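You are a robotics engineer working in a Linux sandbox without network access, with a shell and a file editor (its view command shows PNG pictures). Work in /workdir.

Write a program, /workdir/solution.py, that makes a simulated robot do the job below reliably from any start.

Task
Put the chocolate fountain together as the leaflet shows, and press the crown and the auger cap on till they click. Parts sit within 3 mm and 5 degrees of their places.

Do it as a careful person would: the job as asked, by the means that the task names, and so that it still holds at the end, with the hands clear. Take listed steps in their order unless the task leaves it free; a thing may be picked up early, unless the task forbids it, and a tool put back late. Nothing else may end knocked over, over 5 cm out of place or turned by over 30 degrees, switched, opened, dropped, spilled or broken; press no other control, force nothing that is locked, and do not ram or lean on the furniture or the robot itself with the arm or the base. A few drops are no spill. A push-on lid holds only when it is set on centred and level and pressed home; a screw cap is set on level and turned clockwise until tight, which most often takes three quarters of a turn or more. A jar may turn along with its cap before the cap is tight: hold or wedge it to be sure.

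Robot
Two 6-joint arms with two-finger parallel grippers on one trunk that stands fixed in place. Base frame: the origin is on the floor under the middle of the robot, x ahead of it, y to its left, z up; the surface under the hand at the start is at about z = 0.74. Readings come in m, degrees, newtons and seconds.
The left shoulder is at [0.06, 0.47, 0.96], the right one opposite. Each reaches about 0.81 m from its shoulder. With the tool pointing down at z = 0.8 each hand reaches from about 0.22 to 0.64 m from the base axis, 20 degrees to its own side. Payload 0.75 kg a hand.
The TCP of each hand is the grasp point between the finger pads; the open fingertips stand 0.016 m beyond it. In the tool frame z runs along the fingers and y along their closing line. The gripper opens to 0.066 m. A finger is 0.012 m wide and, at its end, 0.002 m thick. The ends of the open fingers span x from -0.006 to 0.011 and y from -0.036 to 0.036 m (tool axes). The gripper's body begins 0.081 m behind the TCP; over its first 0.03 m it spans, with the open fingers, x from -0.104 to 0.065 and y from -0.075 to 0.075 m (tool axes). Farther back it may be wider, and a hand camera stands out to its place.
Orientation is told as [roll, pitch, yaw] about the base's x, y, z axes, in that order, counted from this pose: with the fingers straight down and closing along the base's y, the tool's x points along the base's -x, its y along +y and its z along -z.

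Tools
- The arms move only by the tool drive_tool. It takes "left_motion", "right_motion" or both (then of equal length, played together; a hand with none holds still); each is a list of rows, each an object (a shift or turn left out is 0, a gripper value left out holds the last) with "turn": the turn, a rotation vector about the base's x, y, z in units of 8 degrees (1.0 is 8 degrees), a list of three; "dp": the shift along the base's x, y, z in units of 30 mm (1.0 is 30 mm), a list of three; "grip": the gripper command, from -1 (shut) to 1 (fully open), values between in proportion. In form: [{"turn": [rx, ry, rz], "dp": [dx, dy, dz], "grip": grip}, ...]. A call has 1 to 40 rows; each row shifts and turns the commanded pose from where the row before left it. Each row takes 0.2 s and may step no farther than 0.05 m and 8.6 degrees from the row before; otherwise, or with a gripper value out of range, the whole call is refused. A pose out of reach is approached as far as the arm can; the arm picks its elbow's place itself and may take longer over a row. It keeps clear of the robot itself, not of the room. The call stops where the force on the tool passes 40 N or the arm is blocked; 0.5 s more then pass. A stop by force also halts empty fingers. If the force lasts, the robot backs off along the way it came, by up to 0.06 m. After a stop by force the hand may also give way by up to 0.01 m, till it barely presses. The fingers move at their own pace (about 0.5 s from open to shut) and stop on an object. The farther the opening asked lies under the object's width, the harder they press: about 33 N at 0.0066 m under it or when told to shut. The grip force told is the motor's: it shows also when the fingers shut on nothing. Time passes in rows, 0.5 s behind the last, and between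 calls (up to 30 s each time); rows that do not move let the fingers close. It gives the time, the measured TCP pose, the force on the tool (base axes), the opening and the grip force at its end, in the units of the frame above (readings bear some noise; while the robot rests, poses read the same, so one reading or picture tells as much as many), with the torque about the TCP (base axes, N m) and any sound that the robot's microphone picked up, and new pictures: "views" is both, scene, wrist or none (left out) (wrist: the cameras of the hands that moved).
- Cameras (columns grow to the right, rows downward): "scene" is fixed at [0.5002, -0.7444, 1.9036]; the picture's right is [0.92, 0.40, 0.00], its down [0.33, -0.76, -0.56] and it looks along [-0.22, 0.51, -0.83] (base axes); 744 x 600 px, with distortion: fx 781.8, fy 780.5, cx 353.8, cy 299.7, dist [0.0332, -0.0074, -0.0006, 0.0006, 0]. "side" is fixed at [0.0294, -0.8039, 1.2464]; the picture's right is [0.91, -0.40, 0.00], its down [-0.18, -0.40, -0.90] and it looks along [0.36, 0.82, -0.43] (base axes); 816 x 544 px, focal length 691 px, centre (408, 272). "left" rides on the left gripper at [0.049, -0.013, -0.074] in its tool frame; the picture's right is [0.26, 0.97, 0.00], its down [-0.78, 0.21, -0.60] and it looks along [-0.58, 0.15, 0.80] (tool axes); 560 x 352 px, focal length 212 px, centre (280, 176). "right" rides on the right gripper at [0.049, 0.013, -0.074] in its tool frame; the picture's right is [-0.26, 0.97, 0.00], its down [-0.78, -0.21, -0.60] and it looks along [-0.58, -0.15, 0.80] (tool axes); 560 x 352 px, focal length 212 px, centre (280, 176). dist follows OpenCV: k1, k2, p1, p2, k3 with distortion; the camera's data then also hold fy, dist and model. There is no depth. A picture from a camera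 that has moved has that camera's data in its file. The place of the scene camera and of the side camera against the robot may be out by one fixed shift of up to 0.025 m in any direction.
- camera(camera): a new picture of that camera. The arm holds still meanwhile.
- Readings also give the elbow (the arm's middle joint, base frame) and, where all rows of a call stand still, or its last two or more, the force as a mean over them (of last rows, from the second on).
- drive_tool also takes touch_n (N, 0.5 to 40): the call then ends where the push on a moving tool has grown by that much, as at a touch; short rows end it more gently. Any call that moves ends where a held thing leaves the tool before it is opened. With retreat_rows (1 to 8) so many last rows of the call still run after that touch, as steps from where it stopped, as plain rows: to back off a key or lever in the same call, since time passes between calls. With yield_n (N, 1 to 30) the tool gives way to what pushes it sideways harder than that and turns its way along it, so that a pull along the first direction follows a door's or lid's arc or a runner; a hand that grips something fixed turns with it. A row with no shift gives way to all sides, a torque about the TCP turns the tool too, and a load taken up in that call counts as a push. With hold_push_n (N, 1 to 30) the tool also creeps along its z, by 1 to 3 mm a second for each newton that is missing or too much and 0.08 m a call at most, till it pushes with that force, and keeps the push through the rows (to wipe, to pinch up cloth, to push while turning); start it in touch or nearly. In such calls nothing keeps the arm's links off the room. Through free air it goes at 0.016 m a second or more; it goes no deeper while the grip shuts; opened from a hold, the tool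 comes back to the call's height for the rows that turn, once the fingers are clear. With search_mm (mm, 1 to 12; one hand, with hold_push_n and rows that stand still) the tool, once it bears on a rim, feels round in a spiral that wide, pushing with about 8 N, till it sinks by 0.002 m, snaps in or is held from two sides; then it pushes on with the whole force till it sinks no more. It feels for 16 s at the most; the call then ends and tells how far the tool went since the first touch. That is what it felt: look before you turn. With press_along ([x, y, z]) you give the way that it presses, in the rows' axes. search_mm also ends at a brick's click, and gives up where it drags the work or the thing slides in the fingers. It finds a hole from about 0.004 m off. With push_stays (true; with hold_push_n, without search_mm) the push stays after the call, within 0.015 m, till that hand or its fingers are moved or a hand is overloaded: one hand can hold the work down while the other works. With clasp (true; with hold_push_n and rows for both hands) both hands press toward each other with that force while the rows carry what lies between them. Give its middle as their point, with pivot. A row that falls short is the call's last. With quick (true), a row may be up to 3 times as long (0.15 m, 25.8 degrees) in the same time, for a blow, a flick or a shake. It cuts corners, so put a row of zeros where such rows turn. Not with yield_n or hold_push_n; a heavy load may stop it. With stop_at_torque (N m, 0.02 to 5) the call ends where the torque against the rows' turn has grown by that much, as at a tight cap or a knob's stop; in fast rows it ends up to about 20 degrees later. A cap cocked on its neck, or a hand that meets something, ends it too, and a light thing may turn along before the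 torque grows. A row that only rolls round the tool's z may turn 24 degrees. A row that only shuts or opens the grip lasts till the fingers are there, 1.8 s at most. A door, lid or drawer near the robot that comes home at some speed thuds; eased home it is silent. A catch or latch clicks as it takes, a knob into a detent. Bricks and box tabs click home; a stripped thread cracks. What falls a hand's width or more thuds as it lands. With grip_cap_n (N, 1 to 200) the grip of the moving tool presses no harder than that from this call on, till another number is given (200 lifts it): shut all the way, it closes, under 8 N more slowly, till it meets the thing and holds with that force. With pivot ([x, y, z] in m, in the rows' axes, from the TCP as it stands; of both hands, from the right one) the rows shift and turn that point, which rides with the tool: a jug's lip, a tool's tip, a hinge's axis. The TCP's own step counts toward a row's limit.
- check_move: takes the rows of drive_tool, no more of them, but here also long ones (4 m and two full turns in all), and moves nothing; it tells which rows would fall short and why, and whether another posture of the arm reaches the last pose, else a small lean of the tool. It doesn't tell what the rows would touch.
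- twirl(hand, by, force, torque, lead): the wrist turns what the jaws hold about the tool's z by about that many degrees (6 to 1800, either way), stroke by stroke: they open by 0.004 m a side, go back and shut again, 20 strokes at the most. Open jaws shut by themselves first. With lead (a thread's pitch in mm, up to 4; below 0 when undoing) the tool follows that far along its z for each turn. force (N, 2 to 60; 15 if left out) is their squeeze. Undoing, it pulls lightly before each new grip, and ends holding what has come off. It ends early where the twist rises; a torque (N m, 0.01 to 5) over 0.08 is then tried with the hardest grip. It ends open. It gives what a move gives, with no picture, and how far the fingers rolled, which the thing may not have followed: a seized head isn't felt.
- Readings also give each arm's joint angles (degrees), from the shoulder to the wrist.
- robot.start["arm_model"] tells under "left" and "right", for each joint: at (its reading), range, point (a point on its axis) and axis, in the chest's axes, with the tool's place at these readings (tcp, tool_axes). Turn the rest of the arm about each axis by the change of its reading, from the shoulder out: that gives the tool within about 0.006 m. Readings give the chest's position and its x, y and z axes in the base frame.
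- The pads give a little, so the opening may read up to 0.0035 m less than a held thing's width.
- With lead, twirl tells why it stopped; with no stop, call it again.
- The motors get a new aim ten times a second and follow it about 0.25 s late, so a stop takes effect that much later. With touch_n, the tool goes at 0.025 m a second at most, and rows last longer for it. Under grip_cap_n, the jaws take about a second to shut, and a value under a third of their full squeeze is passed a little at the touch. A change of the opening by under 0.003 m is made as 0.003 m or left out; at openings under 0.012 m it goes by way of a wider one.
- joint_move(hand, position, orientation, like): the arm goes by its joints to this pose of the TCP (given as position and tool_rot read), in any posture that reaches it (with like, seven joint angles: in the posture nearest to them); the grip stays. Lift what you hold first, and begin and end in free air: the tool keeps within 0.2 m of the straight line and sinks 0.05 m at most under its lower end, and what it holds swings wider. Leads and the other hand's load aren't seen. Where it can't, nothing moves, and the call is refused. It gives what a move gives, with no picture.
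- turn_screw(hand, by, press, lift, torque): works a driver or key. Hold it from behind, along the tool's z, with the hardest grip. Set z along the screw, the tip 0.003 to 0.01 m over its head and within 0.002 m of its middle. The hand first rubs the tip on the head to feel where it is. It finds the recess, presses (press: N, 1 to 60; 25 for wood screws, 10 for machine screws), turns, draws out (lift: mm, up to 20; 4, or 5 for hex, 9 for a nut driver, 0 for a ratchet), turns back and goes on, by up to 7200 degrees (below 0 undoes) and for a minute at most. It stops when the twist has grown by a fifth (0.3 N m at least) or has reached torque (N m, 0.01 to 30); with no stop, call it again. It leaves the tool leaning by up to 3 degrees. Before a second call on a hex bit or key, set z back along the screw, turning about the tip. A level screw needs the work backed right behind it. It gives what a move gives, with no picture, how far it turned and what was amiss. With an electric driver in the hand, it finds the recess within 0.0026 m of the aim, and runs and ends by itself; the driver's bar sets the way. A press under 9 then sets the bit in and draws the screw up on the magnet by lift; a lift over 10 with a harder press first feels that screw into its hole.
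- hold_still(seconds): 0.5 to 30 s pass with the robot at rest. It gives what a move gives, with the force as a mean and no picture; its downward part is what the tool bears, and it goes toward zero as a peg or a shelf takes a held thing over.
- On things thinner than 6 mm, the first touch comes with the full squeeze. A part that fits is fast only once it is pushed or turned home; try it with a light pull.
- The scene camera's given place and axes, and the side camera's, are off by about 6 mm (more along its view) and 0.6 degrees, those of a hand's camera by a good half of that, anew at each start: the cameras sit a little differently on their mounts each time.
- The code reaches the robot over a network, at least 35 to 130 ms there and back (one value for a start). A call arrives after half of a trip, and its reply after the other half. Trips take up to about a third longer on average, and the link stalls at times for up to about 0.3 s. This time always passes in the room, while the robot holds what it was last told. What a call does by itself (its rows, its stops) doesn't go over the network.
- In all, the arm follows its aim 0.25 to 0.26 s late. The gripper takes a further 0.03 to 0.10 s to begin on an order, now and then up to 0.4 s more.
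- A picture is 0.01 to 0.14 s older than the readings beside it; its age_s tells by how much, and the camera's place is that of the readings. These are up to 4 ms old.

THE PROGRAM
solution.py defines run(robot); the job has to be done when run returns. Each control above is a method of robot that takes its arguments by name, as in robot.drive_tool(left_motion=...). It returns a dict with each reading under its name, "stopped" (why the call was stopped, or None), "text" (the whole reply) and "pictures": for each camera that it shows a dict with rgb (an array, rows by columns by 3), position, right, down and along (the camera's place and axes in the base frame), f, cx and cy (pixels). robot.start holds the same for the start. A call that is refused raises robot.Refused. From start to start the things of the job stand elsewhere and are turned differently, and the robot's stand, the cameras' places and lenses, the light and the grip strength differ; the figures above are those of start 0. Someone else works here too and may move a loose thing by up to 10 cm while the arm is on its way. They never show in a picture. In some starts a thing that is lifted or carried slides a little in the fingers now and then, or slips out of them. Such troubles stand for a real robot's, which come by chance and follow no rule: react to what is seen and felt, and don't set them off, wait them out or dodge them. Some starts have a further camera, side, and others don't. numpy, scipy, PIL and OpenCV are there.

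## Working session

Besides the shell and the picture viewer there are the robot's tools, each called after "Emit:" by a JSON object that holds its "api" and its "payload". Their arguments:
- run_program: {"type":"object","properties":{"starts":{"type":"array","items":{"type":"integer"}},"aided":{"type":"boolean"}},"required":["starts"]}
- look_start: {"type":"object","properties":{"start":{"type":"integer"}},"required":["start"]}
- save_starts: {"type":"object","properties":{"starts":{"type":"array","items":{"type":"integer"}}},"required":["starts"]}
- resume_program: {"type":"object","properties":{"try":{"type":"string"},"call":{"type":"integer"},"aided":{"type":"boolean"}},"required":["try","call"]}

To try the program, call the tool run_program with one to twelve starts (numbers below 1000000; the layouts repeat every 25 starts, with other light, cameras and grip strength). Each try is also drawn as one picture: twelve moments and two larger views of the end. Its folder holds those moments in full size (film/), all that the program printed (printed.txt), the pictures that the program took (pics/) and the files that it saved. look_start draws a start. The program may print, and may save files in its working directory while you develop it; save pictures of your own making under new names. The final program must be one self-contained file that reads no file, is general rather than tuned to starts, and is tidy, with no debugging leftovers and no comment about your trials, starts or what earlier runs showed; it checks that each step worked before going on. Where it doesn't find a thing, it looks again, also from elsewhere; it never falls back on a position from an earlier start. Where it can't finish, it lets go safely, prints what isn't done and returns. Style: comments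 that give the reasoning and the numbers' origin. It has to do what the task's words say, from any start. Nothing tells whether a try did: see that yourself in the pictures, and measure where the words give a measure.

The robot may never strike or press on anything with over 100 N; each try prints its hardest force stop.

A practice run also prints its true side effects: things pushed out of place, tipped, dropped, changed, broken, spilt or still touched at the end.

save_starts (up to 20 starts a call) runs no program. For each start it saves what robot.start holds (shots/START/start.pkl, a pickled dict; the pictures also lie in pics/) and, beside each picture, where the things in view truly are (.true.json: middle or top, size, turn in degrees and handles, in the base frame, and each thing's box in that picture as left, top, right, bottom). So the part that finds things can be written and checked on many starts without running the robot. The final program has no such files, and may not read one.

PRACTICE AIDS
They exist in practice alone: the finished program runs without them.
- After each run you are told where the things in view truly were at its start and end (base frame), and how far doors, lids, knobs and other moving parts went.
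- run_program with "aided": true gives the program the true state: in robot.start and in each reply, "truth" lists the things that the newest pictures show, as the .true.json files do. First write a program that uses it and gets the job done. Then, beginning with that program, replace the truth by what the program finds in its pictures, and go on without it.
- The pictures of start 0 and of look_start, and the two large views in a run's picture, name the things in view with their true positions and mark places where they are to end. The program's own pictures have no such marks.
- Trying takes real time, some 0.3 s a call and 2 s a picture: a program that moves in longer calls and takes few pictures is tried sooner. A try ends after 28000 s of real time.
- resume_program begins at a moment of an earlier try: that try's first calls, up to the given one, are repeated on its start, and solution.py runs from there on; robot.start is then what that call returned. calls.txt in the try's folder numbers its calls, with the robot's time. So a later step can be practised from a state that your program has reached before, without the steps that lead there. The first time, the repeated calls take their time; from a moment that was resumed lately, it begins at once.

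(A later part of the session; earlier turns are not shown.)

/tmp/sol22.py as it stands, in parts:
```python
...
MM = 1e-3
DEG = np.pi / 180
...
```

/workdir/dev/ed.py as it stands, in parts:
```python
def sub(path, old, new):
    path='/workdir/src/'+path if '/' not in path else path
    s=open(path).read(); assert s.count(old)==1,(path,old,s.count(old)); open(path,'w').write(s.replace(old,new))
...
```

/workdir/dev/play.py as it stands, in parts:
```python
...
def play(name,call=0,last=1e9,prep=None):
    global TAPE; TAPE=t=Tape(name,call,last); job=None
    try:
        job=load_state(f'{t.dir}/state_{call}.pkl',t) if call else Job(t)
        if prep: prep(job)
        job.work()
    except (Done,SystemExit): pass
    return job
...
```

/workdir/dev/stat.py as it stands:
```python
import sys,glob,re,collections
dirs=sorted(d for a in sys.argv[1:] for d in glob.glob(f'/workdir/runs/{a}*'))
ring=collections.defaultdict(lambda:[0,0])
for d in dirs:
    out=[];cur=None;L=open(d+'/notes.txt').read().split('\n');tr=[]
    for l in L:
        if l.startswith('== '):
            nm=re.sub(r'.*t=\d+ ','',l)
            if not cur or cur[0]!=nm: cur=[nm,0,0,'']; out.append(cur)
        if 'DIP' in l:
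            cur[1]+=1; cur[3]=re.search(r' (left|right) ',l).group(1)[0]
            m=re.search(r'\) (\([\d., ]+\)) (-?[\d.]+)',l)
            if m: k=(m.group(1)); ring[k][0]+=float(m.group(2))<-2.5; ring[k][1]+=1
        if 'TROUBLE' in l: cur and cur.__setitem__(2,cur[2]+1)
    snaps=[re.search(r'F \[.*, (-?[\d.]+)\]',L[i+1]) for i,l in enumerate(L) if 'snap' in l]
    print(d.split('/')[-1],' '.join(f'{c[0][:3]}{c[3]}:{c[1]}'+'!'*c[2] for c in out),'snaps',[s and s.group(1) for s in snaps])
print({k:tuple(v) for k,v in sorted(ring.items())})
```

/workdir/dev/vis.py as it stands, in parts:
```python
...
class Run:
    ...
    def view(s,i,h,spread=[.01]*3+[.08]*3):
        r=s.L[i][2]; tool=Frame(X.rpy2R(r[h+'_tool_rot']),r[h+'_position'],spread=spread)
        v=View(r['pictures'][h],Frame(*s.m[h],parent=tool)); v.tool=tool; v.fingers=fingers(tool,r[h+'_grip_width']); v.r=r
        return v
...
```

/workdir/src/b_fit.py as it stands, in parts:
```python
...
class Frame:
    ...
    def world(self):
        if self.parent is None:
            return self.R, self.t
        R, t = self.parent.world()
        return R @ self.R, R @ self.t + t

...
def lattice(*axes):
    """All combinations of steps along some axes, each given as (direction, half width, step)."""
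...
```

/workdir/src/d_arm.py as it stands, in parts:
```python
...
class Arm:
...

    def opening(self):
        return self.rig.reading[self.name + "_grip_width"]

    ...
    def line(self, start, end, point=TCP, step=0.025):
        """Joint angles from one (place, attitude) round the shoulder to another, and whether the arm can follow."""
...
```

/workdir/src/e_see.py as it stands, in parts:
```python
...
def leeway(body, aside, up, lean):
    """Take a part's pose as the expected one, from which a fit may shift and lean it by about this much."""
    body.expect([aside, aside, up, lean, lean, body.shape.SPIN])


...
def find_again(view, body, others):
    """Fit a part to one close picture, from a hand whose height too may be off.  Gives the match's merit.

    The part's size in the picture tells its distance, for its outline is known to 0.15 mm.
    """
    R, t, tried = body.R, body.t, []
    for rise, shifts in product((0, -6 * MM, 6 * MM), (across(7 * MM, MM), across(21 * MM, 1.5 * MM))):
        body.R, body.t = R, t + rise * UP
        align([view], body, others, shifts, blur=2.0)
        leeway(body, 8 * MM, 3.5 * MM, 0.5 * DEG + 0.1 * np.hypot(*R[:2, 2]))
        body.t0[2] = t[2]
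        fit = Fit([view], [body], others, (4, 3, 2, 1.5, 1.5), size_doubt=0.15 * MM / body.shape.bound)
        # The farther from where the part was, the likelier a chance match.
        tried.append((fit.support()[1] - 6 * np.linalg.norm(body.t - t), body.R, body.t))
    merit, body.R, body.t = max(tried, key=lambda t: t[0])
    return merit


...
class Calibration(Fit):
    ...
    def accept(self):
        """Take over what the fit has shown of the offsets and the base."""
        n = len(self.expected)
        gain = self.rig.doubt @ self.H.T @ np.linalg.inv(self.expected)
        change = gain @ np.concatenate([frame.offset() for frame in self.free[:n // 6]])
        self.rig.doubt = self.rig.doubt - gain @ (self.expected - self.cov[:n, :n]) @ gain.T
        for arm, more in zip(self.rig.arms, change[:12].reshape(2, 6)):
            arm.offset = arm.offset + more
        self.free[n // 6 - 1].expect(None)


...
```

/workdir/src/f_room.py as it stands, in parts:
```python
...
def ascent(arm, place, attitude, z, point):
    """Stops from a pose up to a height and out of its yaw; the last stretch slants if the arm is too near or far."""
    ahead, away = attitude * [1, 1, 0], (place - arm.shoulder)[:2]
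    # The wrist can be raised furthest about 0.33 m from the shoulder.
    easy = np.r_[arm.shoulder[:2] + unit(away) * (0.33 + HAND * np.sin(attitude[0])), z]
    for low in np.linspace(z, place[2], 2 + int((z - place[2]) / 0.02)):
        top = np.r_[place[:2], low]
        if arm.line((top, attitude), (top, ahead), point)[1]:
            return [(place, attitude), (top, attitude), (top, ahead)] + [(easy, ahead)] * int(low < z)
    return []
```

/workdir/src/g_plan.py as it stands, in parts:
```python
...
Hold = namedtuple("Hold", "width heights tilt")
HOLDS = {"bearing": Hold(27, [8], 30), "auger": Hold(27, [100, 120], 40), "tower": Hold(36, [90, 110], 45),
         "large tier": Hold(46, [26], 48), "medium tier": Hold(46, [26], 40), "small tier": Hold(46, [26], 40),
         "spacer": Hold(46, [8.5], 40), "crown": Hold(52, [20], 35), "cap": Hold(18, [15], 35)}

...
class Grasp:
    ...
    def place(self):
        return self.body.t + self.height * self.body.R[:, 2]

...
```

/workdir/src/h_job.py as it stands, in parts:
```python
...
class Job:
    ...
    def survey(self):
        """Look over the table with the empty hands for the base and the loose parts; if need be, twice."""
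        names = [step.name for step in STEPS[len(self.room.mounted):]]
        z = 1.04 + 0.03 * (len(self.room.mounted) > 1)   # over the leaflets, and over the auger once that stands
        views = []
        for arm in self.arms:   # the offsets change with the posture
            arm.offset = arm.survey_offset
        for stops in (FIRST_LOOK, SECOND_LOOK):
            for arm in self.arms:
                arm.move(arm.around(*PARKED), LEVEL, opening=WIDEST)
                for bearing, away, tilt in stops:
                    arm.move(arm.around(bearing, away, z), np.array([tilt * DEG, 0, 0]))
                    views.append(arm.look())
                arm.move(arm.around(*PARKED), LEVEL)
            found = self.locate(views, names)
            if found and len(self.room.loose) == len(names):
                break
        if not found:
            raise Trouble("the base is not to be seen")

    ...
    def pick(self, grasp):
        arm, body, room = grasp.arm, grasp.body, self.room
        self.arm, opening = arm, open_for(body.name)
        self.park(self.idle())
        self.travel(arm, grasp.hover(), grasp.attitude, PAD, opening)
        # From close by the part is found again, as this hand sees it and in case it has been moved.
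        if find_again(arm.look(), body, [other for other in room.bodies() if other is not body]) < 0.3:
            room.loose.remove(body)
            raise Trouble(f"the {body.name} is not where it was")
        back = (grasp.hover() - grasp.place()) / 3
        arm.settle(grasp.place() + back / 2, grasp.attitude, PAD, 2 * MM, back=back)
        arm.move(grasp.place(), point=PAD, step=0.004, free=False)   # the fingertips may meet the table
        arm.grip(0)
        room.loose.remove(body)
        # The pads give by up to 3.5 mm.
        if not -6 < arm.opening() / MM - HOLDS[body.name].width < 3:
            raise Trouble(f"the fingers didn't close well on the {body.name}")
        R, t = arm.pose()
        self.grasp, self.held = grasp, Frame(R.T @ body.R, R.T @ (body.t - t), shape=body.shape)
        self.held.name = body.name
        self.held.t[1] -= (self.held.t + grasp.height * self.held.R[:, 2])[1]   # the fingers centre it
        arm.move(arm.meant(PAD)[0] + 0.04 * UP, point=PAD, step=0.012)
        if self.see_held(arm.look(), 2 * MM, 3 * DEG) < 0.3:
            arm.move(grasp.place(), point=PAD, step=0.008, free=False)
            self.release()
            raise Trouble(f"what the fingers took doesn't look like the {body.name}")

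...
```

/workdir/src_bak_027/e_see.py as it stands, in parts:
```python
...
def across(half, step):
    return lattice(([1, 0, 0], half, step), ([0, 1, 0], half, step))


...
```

```bash
cd /workdir; cp -r src src_bak_029; cat dev/ed.py; PYTHONPATH=dev python - <<'E'
from ed import *
sub('src/d_arm.py','''    def opening(self):
''','''    def recalibrate(self, offset):
        """Take over new offsets.  The aim stays, so it now stands for another goal."""
        self.goal, self.offset = self.goal + offset - self.offset, offset

    def opening(self):
''')
sub('src/e_see.py',"            arm.offset = arm.offset + more\n","            arm.recalibrate(arm.offset + more)\n")
sub('src/h_job.py',"            arm.offset = arm.survey_offset\n","            arm.recalibrate(arm.survey_offset)\n")
sub('src/e_see.py','''    for rise, shifts in product((0, -6 * MM, 6 * MM), (across(7 * MM, MM), across(21 * MM, 1.5 * MM))):
''','''    searches = lattice((view.frame.world()[0][:, 0], 10 * MM, MM)), across(7 * MM, MM), across(21 * MM, 1.5 * MM)
    for rise, shifts in product((0, -6 * MM, 6 * MM), searches):
''')
sub('src/e_see.py',"leeway(body, 8 * MM, 3.5 * MM, 0.5 * DEG + 0.1","leeway(body, 8 * MM, 3.5 * MM, 1.5 * DEG + 0.1")
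sub('src/e_see.py',"others, (4, 3, 2, 1.5, 1.5), size_doubt=0.15","others, size_doubt=0.15")
sub('src/h_job.py',"if other is not body]) < 0.3:","if other is not body]) < 0.35:")
sub('src/f_room.py','''    for low in np.linspace(z, place[2], 2 + int((z - place[2]) / 0.02)):
        top = np.r_[place[:2], low]
        if arm.line((top, attitude), (top, ahead), point)[1]:
            return [(place, attitude), (top, attitude), (top, ahead)] + [(easy, ahead)] * int(low < z)
    return []
''','''    tops = np.linspace(np.r_[place[:2], z], place, 2 + int((z - place[2]) / 0.02))
    for top, turned in [(top, top) for top in tops] + [(top, easy) for top in tops]:
        if arm.line((top, attitude), (turned, ahead), point)[1]:
            return [(place, attitude), (top, attitude), (turned, ahead)] + [(easy, ahead)] * int(turned[2] < z)
    return []
''')
sub('src/g_plan.py','Hold(27, [8], 30)','Hold(27, [8.5], 30)')
sub('src/g_plan.py','Hold(46, [8.5], 40)','Hold(46, [9], 40)')
E
sh dev/build.sh; cat > /tmp/a.py <<'E'
import sys; sys.path.insert(0,'/workdir/dev')
os_=__import__('os'); os_.environ['NOTES']='/tmp/notes.txt'
exec(open('/workdir/dev/play.py').read())
job=play('029_start105',318,330)
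job=play('029_start104',126,147)
E
python /tmp/a.py; cut -c1-150 /tmp/notes.txt
```

```text
def sub(path, old, new):
    path='/workdir/src/'+path if '/' not in path else path
    s=open(path).read(); assert s.count(old)==1,(path,old,s.count(old)); open(path,'w').write(s.replace(old,new))
def between(path, first, last, new):
    path='/workdir/src/'+path if '/' not in path else path
    s=open(path).read(); assert s.count(first)==1,(first,s.count(first)); a=s.index(first); b=s.index(last,a+1) if last else len(s); open(path,'w').write(s[:a]+new+s[b:])
Step 6: the right arm didn't get to where it was sent.
Step 3: the left arm didn't get to where it was sent.
Step 3: the left arm didn't get to where it was sent.
Step 3: the left arm didn't get to where it was sent.
Step 3: the left arm didn't get to where it was sent.
Step 3: the left arm didn't get to where it was sent.
Step 3: the left arm didn't get to where it was sent.
Step 3: the left arm didn't get to where it was sent.
Step 3: the left arm didn't get to where it was sent.
Not done: tower, large tier, spacer, medium tier, spacer, small tier, crown, cap.
== [call 318] t=500 medium tier
  pick medium tier right 26.0 [25.0, 0.0, -90.0] room 29.3 at [270.9, -516.1, 740.0]
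  hover moved [-1.5, 3.0, -1.9] 0.68/253
    settle z 31 x0 [0.1, 0.2, -0.0]
    down z 24 [0.6, 0.3, -0.1] F [0.8, 1.2, 4.2]
  in hand [-0.8, -0.1, -0.4] turn [-0.1, -0.0, 0.0] 0.76 w 45.0
    lowering gap 8.0 [26.0, 1.0, 0.0]
  TROUBLE the right arm didn't get to where it was sent 0.76/301
-- recover [call 329]
== [call 126] t=203 tower
  pick tower left 110.0 [45.0, 0.0, 0.0] room 35.6 at [311.5, 138.2, 740.0]
  hover moved [3.2, 6.4, 0.8] 0.38/161
    settle z 116 x0 [14.0, -10.6, 32.7]
  TROUBLE the left arm didn't get to where it was sent 0.38/161
-- recover [call 146]
  TROUBLE the left arm didn't get to where it was sent 0.38/161
-- recover [call 146]
  TROUBLE the left arm didn't get to where it was sent 0.38/161
-- recover [call 146]
  TROUBLE the left arm didn't get to where it was sent 0.38/161
-- recover [call 146]
  TROUBLE the left arm didn't get to where it was sent 0.38/161
-- recover [call 146]
  TROUBLE the left arm didn't get to where it was sent 0.38/161
-- recover [call 146]
  TROUBLE the left arm didn't get to where it was sent 0.38/161
-- recover [call 146]
  TROUBLE the left arm didn't get to where it was sent 0.38/161
-- recover [call 146]
  TROUBLE the left arm didn't get to where it was sent 0.38/161
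  TROUBLE the left arm didn't get to where it was sent 0.38/161
```

Emit:
{"api": "run_program", "payload": {"starts": [112,113,114,115,116,117,118,119,120,121,122,123], "aided": true}}

```text
start 112: the program ran to its end; ended at 648 s after 431 calls; force stops 0; side effects: none; picture: runs/030_start112/film.png
truly, at the start (base frame, m): fountain base middle [0.421, -0.008, 0.791], turned -98.0 degrees; auger bearing middle [0.339, -0.218, 0.744], turned 157.0 degrees; fountain auger middle [0.465, 0.18, 0.829], turned -60.0 degrees; fountain tower middle [0.439, 0.37, 0.824], turned 10.0 degrees; large tier middle [0.452, -0.207, 0.755], turned -81.0 degrees; tier spacer middle [0.359, 0.145, 0.746], turned 50.0 degrees; medium tier middle [0.322, -0.314, 0.755], turned -101.0 degrees; tier spacer middle [0.284, -0.147, 0.746], turned 86.0 degrees; small tier middle [0.446, 0.269, 0.755], turned -78.0 degrees; fountain crown middle [0.479, -0.355, 0.751], turned -122.0 degrees; auger cap middle [0.264, 0.053, 0.75], turned -14.0 degrees; leaflet middle [0.626, 0.215, 0.873], turned 90.0 degrees; leaflet middle [0.642, -0.228, 0.873], turned -92.0 degrees
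truly, at the end (base frame, m): fountain base middle [0.421, -0.008, 0.791], turned -98.0 degrees; auger bearing middle [0.421, -0.007, 0.822], turned -149.0 degrees; fountain auger middle [0.42, -0.007, 0.915], turned -91.0 degrees; fountain tower middle [0.421, -0.007, 0.89], turned -28.0 degrees; large tier middle [0.421, -0.007, 0.861], turned -61.0 degrees; tier spacer middle [0.421, -0.008, 0.882], turned 46.0 degrees; medium tier middle [0.421, -0.007, 0.903], turned -80.0 degrees; tier spacer middle [0.421, -0.007, 0.924], turned 52.0 degrees; small tier middle [0.42, -0.007, 0.945], turned -103.0 degrees; fountain crown middle [0.421, -0.007, 0.975], turned -55.0 degrees; auger cap middle [0.42, -0.007, 1.002], turned 26.0 degrees; carousel post middle [0.514, -0.501, 0.819], turned -90.0 degrees; carousel spindle middle [0.514, -0.57, 0.832], turned -90.0 degrees; carousel candle middle [0.566, -0.501, 0.778], turned -90.0 degrees; carousel candle middle [0.566, -0.547, 0.778], turned -90.0 degrees; parts block middle [0.54, -0.57, 0.75], turned 90.0 degrees

start 113: the program ran to its end; ended at 724 s after 443 calls; force stops 0; side effects: none; picture: runs/030_start113/film.png
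truly, at the start (base frame, m): fountain base middle [0.383, -0.016, 0.791], turned -89.0 degrees; auger bearing middle [0.23, 0.118, 0.744], turned -135.0 degrees; fountain auger middle [0.399, 0.118, 0.829], turned -88.0 degrees; fountain tower middle [0.405, 0.2, 0.824], turned 122.0 degrees; large tier middle [0.429, -0.189, 0.755], turned -92.0 degrees; tier spacer middle [0.231, 0.004, 0.746], turned -165.0 degrees; medium tier middle [0.273, -0.182, 0.755], turned -170.0 degrees; tier spacer middle [0.228, -0.377, 0.746], turned 101.0 degrees; small tier middle [0.398, 0.328, 0.755], turned 43.0 degrees; fountain crown middle [0.372, -0.359, 0.751], turned 147.0 degrees; auger cap middle [0.249, -0.101, 0.75], turned -62.0 degrees; leaflet middle [0.576, 0.215, 0.873], turned 90.0 degrees; leaflet middle [0.603, -0.244, 0.873], turned -88.0 degrees
truly, at the end (base frame, m): fountain base middle [0.383, -0.016, 0.791], turned -89.0 degrees; auger bearing middle [0.384, -0.016, 0.822], turned -51.0 degrees; fountain auger middle [0.383, -0.016, 0.915], turned -143.0 degrees; fountain tower middle [0.384, -0.016, 0.89], turned 107.0 degrees; large tier middle [0.384, -0.015, 0.861], turned -74.0 degrees; tier spacer middle [0.385, -0.016, 0.882], turned -20.0 degrees; medium tier middle [0.384, -0.015, 0.903], turned 147.0 degrees; small tier middle [0.384, -0.016, 0.945], turned 12.0 degrees; fountain crown middle [0.384, -0.016, 0.975], turned -176.0 degrees; auger cap middle [0.383, -0.016, 1.002], turned -115.0 degrees; carousel post middle [0.464, -0.501, 0.819], turned -90.0 degrees; carousel spindle middle [0.464, -0.57, 0.832], turned -90.0 degrees; carousel candle middle [0.516, -0.501, 0.778], turned -90.0 degrees; carousel post middle [0.464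, -0.639, 0.819], turned -90.0 degrees; carousel candle middle [0.516, -0.547, 0.778], turned -90.0 degrees; parts block middle [0.49, -0.57, 0.75], turned 90.0 degrees

start 114: the program ran to its end; ended at 675 s after 428 calls; force stops 0; side effects: none; picture: runs/030_start114/film.png
truly, at the start (base frame, m): fountain base middle [0.396, 0.048, 0.791], turned -89.0 degrees; auger bearing middle [0.344, 0.282, 0.744], turned 11.0 degrees; fountain auger middle [0.478, 0.224, 0.829], turned -105.0 degrees; fountain tower middle [0.291, 0.403, 0.824], turned -63.0 degrees; large tier middle [0.445, -0.125, 0.755], turned -91.0 degrees; tier spacer middle [0.363, 0.177, 0.746], turned -152.0 degrees; medium tier middle [0.309, -0.241, 0.755], turned -101.0 degrees; tier spacer middle [0.322, -0.114, 0.746], turned 136.0 degrees; small tier middle [0.446, 0.355, 0.755], turned 36.0 degrees; fountain crown middle [0.466, -0.312, 0.751], turned -178.0 degrees; auger cap middle [0.396, -0.24, 0.75], turned -73.0 degrees; leaflet middle [0.618, -0.202, 0.873], turned -89.0 degrees; carousel post middle [0.514, -0.451, 0.819], turned -90.0 degrees; carousel candle middle [0.566, -0.451, 0.778], turned -90.0 degrees; carousel spindle middle [0.514, -0.52, 0.832], turned -90.0 degrees; carousel candle middle [0.566, -0.497, 0.778], turned -90.0 degrees
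truly, at the end (base frame, m): fountain base middle [0.396, 0.048, 0.791], turned -89.0 degrees; auger bearing middle [0.397, 0.048, 0.822], turned -52.0 degrees; fountain auger middle [0.396, 0.048, 0.915], turned -154.0 degrees; fountain tower middle [0.397, 0.048, 0.89], turned 175.0 degrees; large tier middle [0.397, 0.048, 0.861], turned -73.0 degrees; tier spacer middle [0.397, 0.049, 0.882], turned -157.0 degrees; medium tier middle [0.397, 0.049, 0.903], turned -87.0 degrees; tier spacer middle [0.396, 0.049, 0.924], turned 139.0 degrees; small tier middle [0.397, 0.048, 0.945], turned 1.0 degrees; fountain crown middle [0.397, 0.048, 0.975], turned -113.0 degrees; auger cap middle [0.396, 0.048, 1.002], turned -50.0 degrees; carousel post middle [0.514, -0.451, 0.819], turned -90.0 degrees; carousel spindle middle [0.514, -0.52, 0.832], turned -90.0 degrees; carousel post middle [0.514, -0.589, 0.819], turned -90.0 degrees; carousel candle middle [0.566, -0.451, 0.778], turned -90.0 degrees; carousel candle middle [0.566, -0.497, 0.778], turned -90.0 degrees

start 115: the program ran to its end; ended at 768 s after 531 calls; force stops 0; side effects: none; picture: runs/030_start115/film.png
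truly, at the start (base frame, m): fountain base middle [0.432, -0.121, 0.791], turned -89.0 degrees; auger bearing middle [0.294, -0.211, 0.744], turned -34.0 degrees; fountain auger middle [0.453, 0.007, 0.829], turned -92.0 degrees; fountain tower middle [0.482, 0.108, 0.824], turned -175.0 degrees; large tier middle [0.444, -0.306, 0.755], turned -89.0 degrees; tier spacer middle [0.323, 0.009, 0.746], turned -33.0 degrees; medium tier middle [0.304, -0.382, 0.755], turned -74.0 degrees; tier spacer middle [0.379, -0.478, 0.746], turned 1.0 degrees; small tier middle [0.318, 0.205, 0.755], turned -163.0 degrees; fountain crown middle [0.455, -0.446, 0.751], turned -6.0 degrees; auger cap middle [0.31, -0.122, 0.75], turned 25.0 degrees; leaflet middle [0.626, 0.115, 0.873], turned 90.0 degrees; leaflet middle [0.641, -0.327, 0.873], turned -91.0 degrees
truly, at the end (base frame, m): fountain base middle [0.432, -0.121, 0.791], turned -89.0 degrees; auger bearing middle [0.432, -0.121, 0.822], turned -29.0 degrees; fountain auger middle [0.432, -0.121, 0.915], turned -98.0 degrees; fountain tower middle [0.433, -0.121, 0.89], turned 166.0 degrees; large tier middle [0.433, -0.121, 0.861], turned -68.0 degrees; tier spacer middle [0.433, -0.12, 0.924], turned -35.0 degrees; medium tier middle [0.434, -0.121, 0.903], turned -53.0 degrees; tier spacer middle [0.433, -0.12, 0.882], turned 43.0 degrees; small tier middle [0.432, -0.12, 0.945], turned 172.0 degrees; fountain crown middle [0.433, -0.121, 0.975], turned 37.0 degrees; auger cap middle [0.432, -0.121, 1.002], turned 14.0 degrees; carousel post middle [0.514, -0.601, 0.819], turned -90.0 degrees; carousel spindle middle [0.514, -0.67, 0.832], turned -90.0 degrees; leaflet middle [0.641, -0.327, 0.873], turned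 -91.0 degrees
Step 1: the bearing is not where it was.

start 116: the program ran to its end; ended at 648 s after 432 calls; force stops 0; side effects: none; picture: runs/030_start116/film.png
truly, at the start (base frame, m): fountain base middle [0.485, 0.05, 0.791], turned -90.0 degrees; auger bearing middle [0.353, 0.127, 0.744], turned 108.0 degrees; fountain auger middle [0.519, 0.207, 0.829], turned -80.0 degrees; fountain tower middle [0.425, 0.414, 0.824], turned -177.0 degrees; large tier middle [0.529, -0.161, 0.755], turned -84.0 degrees; tier spacer middle [0.48, 0.28, 0.746], turned 10.0 degrees; medium tier middle [0.362, -0.247, 0.755], turned -75.0 degrees; tier spacer middle [0.329, -0.137, 0.746], turned 72.0 degrees; small tier middle [0.358, 0.32, 0.755], turned 148.0 degrees; fountain crown middle [0.444, -0.37, 0.751], turned -73.0 degrees; auger cap middle [0.335, -0.002, 0.75], turned -110.0 degrees; leaflet middle [0.676, 0.265, 0.873], turned 90.0 degrees; leaflet middle [0.714, -0.181, 0.873], turned -88.0 degrees
truly, at the end (base frame, m): fountain base middle [0.485, 0.05, 0.791], turned -90.0 degrees; auger bearing middle [0.485, 0.049, 0.822], turned 80.0 degrees; fountain auger middle [0.485, 0.05, 0.915], turned -95.0 degrees; fountain tower middle [0.485, 0.049, 0.89], turned 146.0 degrees; large tier middle [0.486, 0.049, 0.861], turned -66.0 degrees; tier spacer middle [0.486, 0.05, 0.882], turned -42.0 degrees; medium tier middle [0.486, 0.05, 0.903], turned -60.0 degrees; tier spacer middle [0.486, 0.05, 0.924], turned 73.0 degrees; small tier middle [0.486, 0.05, 0.945], turned 132.0 degrees; fountain crown middle [0.485, 0.049, 0.975], turned -36.0 degrees; auger cap middle [0.485, 0.05, 1.002], turned -114.0 degrees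; carousel post middle [0.564, -0.451, 0.819], turned -90.0 degrees; carousel spindle middle [0.564, -0.52, 0.832], turned -90.0 degrees; carousel post middle [0.564, -0.589, 0.819], turned -90.0 degrees

start 117: the program ran to its end; ended at 1100 s after 708 calls; force stops 0; side effects: none; picture: runs/030_start117/film.png
truly, at the start (base frame, m): fountain base middle [0.362, 0.064, 0.791], turned -101.0 degrees; auger bearing middle [0.299, -0.078, 0.744], turned -160.0 degrees; fountain auger middle [0.365, 0.234, 0.829], turned -79.0 degrees; fountain tower middle [0.416, 0.383, 0.824], turned 72.0 degrees; large tier middle [0.397, -0.161, 0.755], turned -87.0 degrees; tier spacer middle [0.258, 0.246, 0.746], turned 8.0 degrees; medium tier middle [0.276, -0.332, 0.755], turned -169.0 degrees; tier spacer middle [0.253, -0.203, 0.746], turned -55.0 degrees; small tier middle [0.283, 0.322, 0.755], turned 179.0 degrees; fountain crown middle [0.393, -0.327, 0.751], turned -87.0 degrees; auger cap middle [0.428, -0.067, 0.75], turned 167.0 degrees; leaflet middle [0.576, 0.265, 0.873], turned 90.0 degrees; leaflet middle [0.602, -0.181, 0.873], turned -88.0 degrees
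truly, at the end (base frame, m): fountain base middle [0.362, 0.064, 0.791], turned -101.0 degrees; auger bearing middle [0.363, 0.064, 0.822], turned 173.0 degrees; fountain auger middle [0.363, 0.064, 0.915], turned -94.0 degrees; fountain tower middle [0.362, 0.064, 0.89], turned 3.0 degrees; large tier middle [0.362, 0.064, 0.861], turned -69.0 degrees; tier spacer middle [0.362, 0.063, 0.882], turned 48.0 degrees; medium tier middle [0.361, 0.064, 0.903], turned 144.0 degrees; tier spacer middle [0.363, 0.064, 0.924], turned -107.0 degrees; small tier middle [0.362, 0.064, 0.945], turned -141.0 degrees; fountain crown middle [0.362, 0.064, 0.975], turned -48.0 degrees; auger cap middle [0.428, -0.067, 0.75], turned 167.0 degrees; carousel post middle [0.464, -0.451, 0.819], turned -90.0 degrees; carousel spindle middle [0.464, -0.52, 0.832], turned -90.0 degrees; carousel post middle [0.464, -0.589, 0.819], turned -90.0 degrees; carousel candle middle [0.516, -0.451, 0.778], turned -90.0 degrees; carousel candle middle [0.516, -0.497, 0.778], turned -90.0 degrees
Step 10: the cap is not where it was.
Step 10: the cap is not where it was.
Step 10: the cap is not where it was.
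Step 10: the cap is not to be seen.
Step 10: the cap is not where it was.
Step 10: the cap is not where it was.
Step 10: the cap is not where it was.
Step 10: the cap is not to be seen.
Not done: cap.

start 118: the program ran to its end; ended at 798 s after 538 calls; force stops 0; side effects: none; picture: runs/030_start118/film.png
truly, at the start (base frame, m): fountain base middle [0.485, -0.05, 0.791], turned -90.0 degrees; auger bearing middle [0.403, 0.081, 0.744], turned -173.0 degrees; fountain auger middle [0.489, 0.083, 0.829], turned -120.0 degrees; fountain tower middle [0.483, 0.338, 0.824], turned -62.0 degrees; large tier middle [0.51, -0.23, 0.755], turned -111.0 degrees; tier spacer middle [0.517, 0.221, 0.746], turned -107.0 degrees; medium tier middle [0.374, -0.278, 0.755], turned -91.0 degrees; tier spacer middle [0.424, -0.438, 0.746], turned 115.0 degrees; small tier middle [0.425, 0.19, 0.755], turned 0.0 degrees; fountain crown middle [0.507, -0.466, 0.751], turned -156.0 degrees; auger cap middle [0.312, -0.071, 0.75], turned 108.0 degrees; leaflet middle [0.676, 0.165, 0.873], turned 90.0 degrees; leaflet middle [0.711, -0.295, 0.873], turned -88.0 degrees; carousel post middle [0.564, -0.551, 0.819], turned -90.0 degrees
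truly, at the end (base frame, m): fountain base middle [0.485, -0.05, 0.791], turned -90.0 degrees; auger bearing middle [0.485, -0.05, 0.822], turned 154.0 degrees; fountain auger middle [0.485, -0.05, 0.915], turned -125.0 degrees; fountain tower middle [0.485, -0.05, 0.89], turned -98.0 degrees; large tier middle [0.486, -0.049, 0.861], turned -97.0 degrees; tier spacer middle [0.485, -0.05, 0.924], turned -115.0 degrees; medium tier middle [0.486, -0.05, 0.903], turned -78.0 degrees; tier spacer middle [0.485, -0.049, 0.882], turned 156.0 degrees; small tier middle [0.485, -0.05, 0.945], turned -13.0 degrees; fountain crown middle [0.485, -0.05, 0.975], turned -110.0 degrees; auger cap middle [0.485, -0.05, 1.002], turned 96.0 degrees; carousel post middle [0.564, -0.551, 0.819], turned -90.0 degrees; carousel spindle middle [0.564, -0.62, 0.832], turned -90.0 degrees

start 119: the program ran to its end; ended at 806 s after 561 calls; force stops 0; side effects: none; picture: runs/030_start119/film.png
truly, at the start (base frame, m): fountain base middle [0.36, -0.028, 0.791], turned -91.0 degrees; auger bearing middle [0.428, 0.197, 0.744], turned 93.0 degrees; fountain auger middle [0.399, 0.108, 0.829], turned -66.0 degrees; fountain tower middle [0.367, 0.242, 0.824], turned -172.0 degrees; large tier middle [0.419, -0.196, 0.755], turned -90.0 degrees; tier spacer middle [0.302, 0.11, 0.746], turned -77.0 degrees; medium tier middle [0.276, -0.298, 0.755], turned -3.0 degrees; tier spacer middle [0.317, -0.192, 0.746], turned -165.0 degrees; small tier middle [0.374, 0.357, 0.755], turned 25.0 degrees; fountain crown middle [0.436, -0.371, 0.751], turned -20.0 degrees; auger cap middle [0.239, -0.413, 0.75], turned 86.0 degrees; leaflet middle [0.597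, -0.239, 0.873], turned -91.0 degrees; leaflet middle [0.576, 0.215, 0.873], turned 90.0 degrees; carousel post middle [0.464, -0.501, 0.819], turned -90.0 degrees; carousel candle middle [0.516, -0.501, 0.778], turned -90.0 degrees; carousel spindle middle [0.464, -0.57, 0.832], turned -90.0 degrees
truly, at the end (base frame, m): fountain base middle [0.36, -0.028, 0.791], turned -91.0 degrees; fountain auger middle [0.36, -0.029, 0.915], turned -94.0 degrees; fountain tower middle [0.359, -0.028, 0.89], turned 165.0 degrees; large tier middle [0.359, -0.028, 0.861], turned -76.0 degrees; tier spacer middle [0.36, -0.029, 0.882], turned -82.0 degrees; medium tier middle [0.359, -0.029, 0.903], turned -48.0 degrees; tier spacer middle [0.359, -0.029, 0.924], turned -158.0 degrees; small tier middle [0.359, -0.029, 0.945], turned -18.0 degrees; fountain crown middle [0.359, -0.028, 0.975], turned 19.0 degrees; auger cap middle [0.36, -0.029, 1.002], turned 21.0 degrees; carousel post middle [0.464, -0.501, 0.819], turned -90.0 degrees; carousel spindle middle [0.464, -0.57, 0.832], turned -90.0 degrees; carousel candle middle [0.516, -0.501, 0.778], turned -90.0 degrees; carousel post middle [0.464, -0.639, 0.819], turned -90.0 degrees; carousel candle middle [0.516, -0.547, 0.778], turned -90.0 degrees; parts block middle [0.49, -0.57, 0.75], turned 90.0 degrees
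Step 1: the bearing is not where it was.

start 120: the program ran to its end; ended at 695 s after 424 calls; force stops 0; side effects: none; picture: runs/030_start120/film.png
truly, at the start (base frame, m): fountain base middle [0.385, 0.0, 0.791], turned -90.0 degrees; auger bearing middle [0.222, 0.058, 0.744], turned 60.0 degrees; fountain auger middle [0.366, 0.158, 0.829], turned -69.0 degrees; fountain tower middle [0.298, 0.33, 0.824], turned 36.0 degrees; large tier middle [0.412, -0.173, 0.755], turned -96.0 degrees; tier spacer middle [0.41, 0.323, 0.746], turned 91.0 degrees; medium tier middle [0.277, -0.322, 0.755], turned -105.0 degrees; tier spacer middle [0.291, -0.203, 0.746], turned -93.0 degrees; small tier middle [0.298, 0.24, 0.755], turned -90.0 degrees; fountain crown middle [0.43, -0.315, 0.751], turned -159.0 degrees; auger cap middle [0.243, -0.043, 0.75], turned -62.0 degrees; leaflet middle [0.607, -0.242, 0.873], turned -85.0 degrees; leaflet middle [0.576, 0.215, 0.873], turned 90.0 degrees; carousel post middle [0.464, -0.501, 0.819], turned -90.0 degrees; carousel candle middle [0.516, -0.501, 0.778], turned -90.0 degrees; carousel spindle middle [0.464, -0.57, 0.832], turned -90.0 degrees
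truly, at the end (base frame, m): fountain base middle [0.385, 0.0, 0.791], turned -90.0 degrees; auger bearing middle [0.385, 0.0, 0.822], turned 177.0 degrees; fountain auger middle [0.385, 0.0, 0.915], turned -78.0 degrees; fountain tower middle [0.386, 0.0, 0.89], turned -41.0 degrees; large tier middle [0.386, 0.001, 0.861], turned -81.0 degrees; tier spacer middle [0.386, 0.001, 0.882], turned 59.0 degrees; medium tier middle [0.385, 0.0, 0.903], turned -144.0 degrees; tier spacer middle [0.385, 0.001, 0.924], turned -128.0 degrees; small tier middle [0.386, 0.0, 0.945], turned -101.0 degrees; fountain crown middle [0.386, 0.0, 0.975], turned -82.0 degrees; auger cap middle [0.385, 0.0, 1.002], turned -147.0 degrees; carousel post middle [0.464, -0.501, 0.819], turned -90.0 degrees; carousel spindle middle [0.464, -0.57, 0.832], turned -90.0 degrees; carousel candle middle [0.516, -0.501, 0.778], turned -90.0 degrees; carousel post middle [0.464, -0.639, 0.819], turned -90.0 degrees; carousel candle middle [0.516, -0.547, 0.778], turned -90.0 degrees

start 121: the program ran to its end; ended at 788 s after 545 calls; force stops 0; side effects: none; picture: runs/030_start121/film.png
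truly, at the start (base frame, m): fountain base middle [0.517, 0.024, 0.791], turned -86.0 degrees; auger bearing middle [0.366, 0.023, 0.744], turned -10.0 degrees; fountain auger middle [0.536, 0.151, 0.829], turned -124.0 degrees; fountain tower middle [0.566, 0.301, 0.824], turned 102.0 degrees; large tier middle [0.545, -0.163, 0.755], turned -90.0 degrees; tier spacer middle [0.409, 0.177, 0.746], turned 154.0 degrees; medium tier middle [0.412, -0.311, 0.755], turned 89.0 degrees; tier spacer middle [0.391, -0.185, 0.746], turned 131.0 degrees; small tier middle [0.486, 0.332, 0.755], turned -83.0 degrees; fountain crown middle [0.533, -0.313, 0.751], turned -34.0 degrees; auger cap middle [0.366, 0.066, 0.75], turned -11.0 degrees
truly, at the end (base frame, m): fountain base middle [0.518, 0.024, 0.791], turned -86.0 degrees; auger bearing middle [0.518, 0.024, 0.822], turned 23.0 degrees; fountain auger middle [0.518, 0.024, 0.915], turned -133.0 degrees; fountain tower middle [0.518, 0.024, 0.89], turned 76.0 degrees; large tier middle [0.518, 0.024, 0.861], turned -75.0 degrees; tier spacer middle [0.518, 0.023, 0.882], turned 149.0 degrees; medium tier middle [0.519, 0.025, 0.903], turned 115.0 degrees; tier spacer middle [0.518, 0.025, 0.924], turned 137.0 degrees; small tier middle [0.518, 0.025, 0.945], turned -116.0 degrees; fountain crown middle [0.518, 0.024, 0.975], turned 1.0 degrees; auger cap middle [0.518, 0.024, 1.002], turned -14.0 degrees; carousel post middle [0.614, -0.501, 0.819], turned -90.0 degrees
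Step 10: the cap is not where it was.

start 122: the program ran to its end; ended at 743 s after 509 calls; force stops 0; side effects: none; picture: runs/030_start122/film.png
truly, at the start (base frame, m): fountain base middle [0.473, -0.047, 0.791], turned -88.0 degrees; auger bearing middle [0.352, 0.07, 0.744], turned 3.0 degrees; fountain auger middle [0.412, 0.091, 0.829], turned -82.0 degrees; fountain tower middle [0.502, 0.149, 0.824], turned 112.0 degrees; large tier middle [0.509, -0.233, 0.755], turned -82.0 degrees; tier spacer middle [0.378, 0.16, 0.746], turned -1.0 degrees; medium tier middle [0.364, -0.368, 0.755], turned -106.0 degrees; tier spacer middle [0.395, -0.199, 0.746], turned 143.0 degrees; small tier middle [0.511, 0.306, 0.755], turned 153.0 degrees; fountain crown middle [0.472, -0.352, 0.751], turned 112.0 degrees; auger cap middle [0.465, 0.089, 0.75], turned -16.0 degrees
truly, at the end (base frame, m): fountain base middle [0.473, -0.047, 0.791], turned -88.0 degrees; auger bearing middle [0.473, -0.048, 0.822], turned -9.0 degrees; fountain auger middle [0.472, -0.047, 0.915], turned -99.0 degrees; fountain tower middle [0.473, -0.048, 0.89], turned 97.0 degrees; large tier middle [0.473, -0.047, 0.861], turned -65.0 degrees; tier spacer middle [0.473, -0.048, 0.924], turned -8.0 degrees; medium tier middle [0.472, -0.047, 0.903], turned -79.0 degrees; tier spacer middle [0.472, -0.048, 0.882], turned 150.0 degrees; small tier middle [0.473, -0.048, 0.945], turned 91.0 degrees; fountain crown middle [0.473, -0.048, 0.975], turned 146.0 degrees; auger cap middle [0.472, -0.047, 1.002], turned -41.0 degrees; carousel post middle [0.564, -0.551, 0.819], turned -90.0 degrees; carousel spindle middle [0.564, -0.62, 0.832], turned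 -90.0 degrees

start 123: the program ran to its end; ended at 869 s after 561 calls; force stops 0; side effects: none; picture: runs/030_start123/film.png
truly, at the start (base frame, m): fountain base middle [0.415, 0.029, 0.791], turned -87.0 degrees; auger bearing middle [0.54, 0.243, 0.744], turned 41.0 degrees; fountain auger middle [0.437, 0.161, 0.829], turned -121.0 degrees; fountain tower middle [0.498, 0.411, 0.824], turned -179.0 degrees; large tier middle [0.509, -0.16, 0.755], turned -93.0 degrees; tier spacer middle [0.512, 0.314, 0.746], turned -45.0 degrees; medium tier middle [0.357, -0.25, 0.755], turned -87.0 degrees; tier spacer middle [0.322, 0.172, 0.746], turned -2.0 degrees; small tier middle [0.381, 0.309, 0.755], turned 140.0 degrees; fountain crown middle [0.535, -0.28, 0.751], turned -82.0 degrees; auger cap middle [0.316, -0.151, 0.75], turned 97.0 degrees; leaflet middle [0.703, -0.185, 0.873], turned -85.0 degrees; carousel post middle [0.564, -0.451, 0.819], turned -90.0 degrees
truly, at the end (base frame, m): fountain base middle [0.415, 0.029, 0.791], turned -87.0 degrees; auger bearing middle [0.415, 0.029, 0.822], turned -28.0 degrees; fountain auger middle [0.438, 0.161, 0.829], turned -121.0 degrees; fountain tower middle [0.498, 0.411, 0.824], turned -179.0 degrees; large tier middle [0.509, -0.16, 0.755], turned -93.0 degrees; tier spacer middle [0.512, 0.314, 0.746], turned -45.0 degrees; medium tier middle [0.357, -0.25, 0.755], turned -87.0 degrees; tier spacer middle [0.322, 0.172, 0.746], turned -2.0 degrees; small tier middle [0.381, 0.309, 0.755], turned 140.0 degrees; fountain crown middle [0.535, -0.28, 0.751], turned -82.0 degrees; auger cap middle [0.316, -0.151, 0.75], turned 97.0 degrees; carousel post middle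 [0.564, -0.451, 0.819], turned -90.0 degrees; carousel spindle middle [0.564, -0.52, 0.832], turned -90.0 degrees; carousel post middle [0.564, -0.589, 0.819], turned -90.0 degrees; carousel candle middle [0.616, -0.451, 0.778], turned -90.0 degrees
Step 2: the auger is not to be seen.
Step 2: the auger is not to be seen.
Step 2: the auger is not to be seen.
Step 2: the auger is not to be seen.
Step 2: the auger is not to be seen.
Step 2: the auger is not to be seen.
Step 2: the auger is not to be seen.
Step 2: the auger is not to be seen.
Not done: auger, tower, large tier, spacer, medium tier, spacer, small tier, crown, cap.
```

```bash
cd /workdir; python dev/stat.py 030; grep -n "locate\|TROUBLE\|pick\|hover" runs/030_start117/notes.txt | cut -c1-260 | tail -42; echo; grep -n "locate\|TROUBLE\|pick\|hover" runs/030_start123/notes.txt | cut -c1-300 | head -14
```

```text
030_start112 bear:1 augl:1 towl:1 larr:1 spal:1 medr:1 spar:1 smal:1 cror:1 capl:1 snaps ['26.0', '20.0']
030_start113 beal:1 augl:1 towl:1 larr:1 spal:1 medr:1 spar:1 smal:1 cror:1 capr:1 snaps ['17.0', '21.0']
030_start114 beal:1 augl:1 towl:1 larr:1 spal:1 medr:1 spar:1 smal:1 cror:1 capr:1 snaps ['26.0', '20.0']
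030_start115 bear:1! augr:1 towl:1 larr:1 spar:1 medr:1 spar:1 smar:1 cror:1 capr:1 snaps ['19.0', '13.0']
030_start116 beal:1 augl:1 towl:1 larr:1 spal:1 medr:1 spar:1 smal:1 cror:1 capl:1 snaps ['20.0', '16.0']
030_start117 bear:1 augl:1 towl:1 larr:1 spal:1 medr:1 spar:1 smal:1 cror:1 cap:0!!!!!!!! snaps ['17.0']
030_start118 beal:1 augl:1 towl:1 larr:1 spar:1 medr:1 spal:1 smal:1 cror:1 capr:1 snaps ['14.0', '14.0']
030_start119 beal:1! augl:1 towl:1 larr:1 spal:1 medr:1 spar:1 smal:1 cror:1 capr:1 snaps ['25.0', '22.0']
030_start120 beal:2 augl:1 towl:1 larr:1 spal:1 medr:1 spar:1 smal:1 cror:1 capr:1 snaps ['25.0', '15.0']
030_start121 beal:2 augl:1 towl:1 larr:1 spal:1 medr:1 spar:1 smal:1 cror:1 capl:2! snaps ['20.0', '17.0']
030_start122 beal:1 augl:4 towl:1 larr:1 spar:1 medr:1 spal:1 smal:1 cror:1 capl:1 snaps ['20.0', '24.0']
030_start123 beal:1 aug:0!!!!!!!! snaps []
{}
2:  locate True 14 views 0.77/7602 base [359.8, 62.2, 740.2] [('tow', 0.8), ('spa', 0.79), ('bea', 0.78), ('cro', 0.77), ('lar', 0.75), ('sma', 0.75), ('aug', 0.7), ('spa', 0.65), ('med', 0.65), ('cap', 0.46)] offsets [[0.4, 0.1, -0.1, -1.4, 0.8, 1.0], [0.7, 0
4:  pick bearing right 8.5 [30.0, 0.0, 30.0] room 33.5 at [296.3, -79.9, 740.0]
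5:  hover moved [0.9, -1.5, -2.2] 0.82/82
24:  pick auger left 120.0 [45.0, 0.0, 0.0] room 45.6 at [362.6, 232.3, 740.0]
25:  hover moved [-0.6, -0.5, 0.8] 0.72/195
43:  pick tower left 110.0 [45.0, 0.0, 30.0] room 24.9 at [413.5, 381.4, 740.0]
44:  hover moved [-0.9, -1.4, 0.6] 0.58/146
75:  pick large tier right 26.0 [43.0, 0.0, 0.0] room 47.7 at [394.1, -163.4, 740.0]
76:  hover moved [-0.9, 0.4, 0.0] 0.67/248
106:  pick spacer left 9.0 [35.0, 0.0, -45.0] room 12.5 at [255.6, 244.7, 740.0]
107:  hover moved [0.0, 0.6, -0.7] 0.72/190
135:  pick medium tier right 26.0 [35.0, 0.0, 75.0] room 38.9 at [273.5, -334.5, 740.0]
136:  hover moved [1.4, -0.0, 0.5] 0.77/248
163:  pick spacer right 9.0 [40.0, 0.0, 60.0] room 25.8 at [250.7, -205.1, 740.0]
164:  hover moved [1.4, 0.8, -1.0] 0.82/194
189:  pick small tier left 26.0 [35.0, 0.0, -60.0] room 36.3 at [280.6, 320.4, 740.0]
190:  hover moved [0.2, 0.3, -0.2] 0.78/235
214:  pick crown right 20.0 [35.0, 0.0, 0.0] room 60.0 at [390.6, -329.3, 740.0]
215:  hover moved [-0.9, 1.1, 0.3] 0.85/205
245:  pick cap right 15.0 [35.0, 0.0, -15.0] room 16.1 at [589.2, -600.8, 740.0]
246:  TROUBLE the cap is not where it was 0.23/54
248:  locate True 14 views 0.72/4407 base [361.3, 63.3, 740.0] [('cap', 0.45)] offsets [[0.5, -0.1, -0.2, -1.4, 1.1, 0.9], [0.6, 0.1, 0.0, -2.2, 0.5, -0.6]]
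250:  pick cap right 15.0 [35.0, 0.0, -15.0] room 16.0 at [593.8, -603.6, 740.0]
251:  TROUBLE the cap is not where it was 0.20/56
253:  locate True 14 views 0.73/4389 base [361.4, 63.5, 740.0] [('cap', 0.43)] offsets [[0.6, -0.1, -0.2, -1.4, 1.1, 0.9], [0.6, 0.0, 0.0, -2.2, 0.6, -0.6]]
255:  pick cap right 15.0 [35.0, 0.0, 0.0] room 59.5 at [470.3, -602.3, 740.0]
256:  TROUBLE the cap is not where it was 0.30/52
258:  locate True 14 views 0.74/4276 base [361.7, 63.6, 740.0] [] offsets [[0.6, -0.1, -0.3, -1.4, 1.1, 0.9], [0.7, -0.0, 0.1, -2.2, 0.6, -0.6]]
259:  locate True 26 views 0.74/7105 base [361.5, 63.3, 740.0] [] offsets [[0.6, 0.1, -0.3, -1.5, 1.0, 1.0], [0.7, 0.1, 0.1, -2.2, 0.5, -0.6]]
261:  TROUBLE the cap is not to be seen 0.74/7105
263:  locate True 14 views 0.72/4432 base [361.9, 63.3, 740.0] [('cap', 0.42)] offsets [[0.6, -0.0, -0.3, -1.4, 1.1, 0.9], [0.6, -0.0, 0.1, -2.2, 0.5, -0.5]]
265:  pick cap right 15.0 [35.0, 0.0, -15.0] room 16.0 at [594.7, -605.4, 740.0]
266:  TROUBLE the cap is not where it was 0.24/58
268:  locate True 14 views 0.72/4426 base [361.8, 63.4, 740.0] [('cap', 0.43)] offsets [[0.6, 0.0, -0.3, -1.4, 1.1, 0.9], [0.6, -0.1, 0.1, -2.2, 0.5, -0.6]]
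270:  pick cap right 15.0 [35.0, 0.0, -15.0] room 17.2 at [593.3, -604.2, 740.0]
271:  TROUBLE the cap is not where it was 0.23/56
273:  locate True 14 views 0.72/4431 base [361.6, 63.5, 740.0] [('cap', 0.42)] offsets [[0.6, -0.0, -0.3, -1.4, 1.2, 0.9], [0.7, -0.1, 0.1, -2.2, 0.5, -0.6]]
275:  pick cap right 15.0 [35.0, 0.0, -15.0] room 16.4 at [594.2, -604.0, 740.0]
276:  TROUBLE the cap is not where it was 0.25/56
278:  locate True 14 views 0.73/4288 base [361.7, 63.8, 740.0] [] offsets [[0.6, -0.1, -0.3, -1.4, 1.2, 0.9], [0.7, -0.1, 0.1, -2.2, 0.5, -0.6]]
279:  locate True 26 views 0.74/7115 base [361.8, 63.3, 740.0] [] offsets [[0.7, 0.1, -0.3, -1.5, 1.0, 1.1], [0.6, 0.0, 0.1, -2.2, 0.4, -0.7]]
281:  TROUBLE the cap is not to be seen 0.74/7115

2:  locate True 14 views 0.82/6595 base [412.9, 26.2, 740.0] [('lar', 0.84), ('med', 0.84), ('tow', 0.83), ('cap', 0.83), ('bea', 0.82), ('cro', 0.8)] offsets [[-2.1, 0.1, 0.0, 3.1, -2.0, -0.5], [-2.4, -0.4, 0.0, 4.5, 3.2, -0.4]]
3:  locate True 26 views 0.81/12000 base [413.4, 25.6, 740.0] [('cap', 0.86), ('lar', 0.84), ('tow', 0.83), ('bea', 0.82), ('med', 0.81), ('cro', 0.8), ('spa', 0.81)] offsets [[-2.2, 0.2, 0.0, 3.2, -2.0, -0.6], [-2.7, -0.4, 0.1, 4.5, 3.2, -0.5]]
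5:  pick bearing left 8.5 [40.0, 0.0, 30.0] room 15.3 at [542.0, 236.4, 740.0]
6:  hover moved [-0.1, -2.1, -1.7] 0.74/81
29:  TROUBLE the auger is not to be seen 0.75/991
31:  locate True 14 views 0.82/6180 base [413.3, 25.1, 740.1] [('med', 0.87), ('tow', 0.85), ('lar', 0.84), ('cap', 0.84), ('cro', 0.8), ('spa', 0.81)] offsets [[-2.2, 0.2, 0.0, 3.2, -2.1, -0.5], [-2.7, -0.5, 0.1, 4.5, 3.2, -0.4]]
32:  locate True 26 views 0.81/11460 base [413.6, 25.2, 740.1] [('tow', 0.86), ('cap', 0.84), ('med', 0.83), ('lar', 0.83), ('cro', 0.77), ('spa', 0.85)] offsets [[-2.2, 0.2, 0.0, 3.2, -2.1, -0.6], [-2.7, -0.5, 0.2, 4.5, 3.1, -0.4]]
34:  TROUBLE the auger is not to be seen 0.81/11460
36:  locate True 14 views 0.82/6165 base [413.6, 25.0, 740.0] [('med', 0.87), ('cap', 0.84), ('tow', 0.84), ('cro', 0.79), ('lar', 0.83), ('spa', 0.85)] offsets [[-2.2, 0.2, -0.0, 3.3, -2.1, -0.6], [-2.7, -0.5, 0.2, 4.5, 3.2, -0.4]]
37:  locate True 26 views 0.81/11408 base [413.8, 25.2, 740.0] [('cap', 0.85), ('tow', 0.84), ('med', 0.82), ('lar', 0.82), ('cro', 0.78), ('spa', 0.82)] offsets [[-2.2, 0.2, 0.0, 3.2, -2.1, -0.6], [-2.7, -0.5, 0.2, 4.5, 3.1, -0.5]]
39:  TROUBLE the auger is not to be seen 0.81/11408
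41:  locate True 14 views 0.82/6160 base [413.6, 24.9, 740.0] [('med', 0.86), ('cap', 0.86), ('tow', 0.84), ('lar', 0.83), ('cro', 0.79), ('spa', 0.82)] offsets [[-2.2, 0.3, -0.0, 3.2, -2.1, -0.6], [-2.7, -0.5, 0.2, 4.5, 3.1, -0.4]]
42:  locate True 26 views 0.81/11421 base [413.5, 25.1, 740.0] [('tow', 0.86), ('cap', 0.86), ('med', 0.83), ('lar', 0.82), ('cro', 0.78), ('spa', 0.84)] offsets [[-2.2, 0.3, -0.0, 3.2, -2.0, -0.6], [-2.7, -0.5, 0.2, 4.5, 3.1, -0.5]]
44:  TROUBLE the auger is not to be seen 0.81/11421
```

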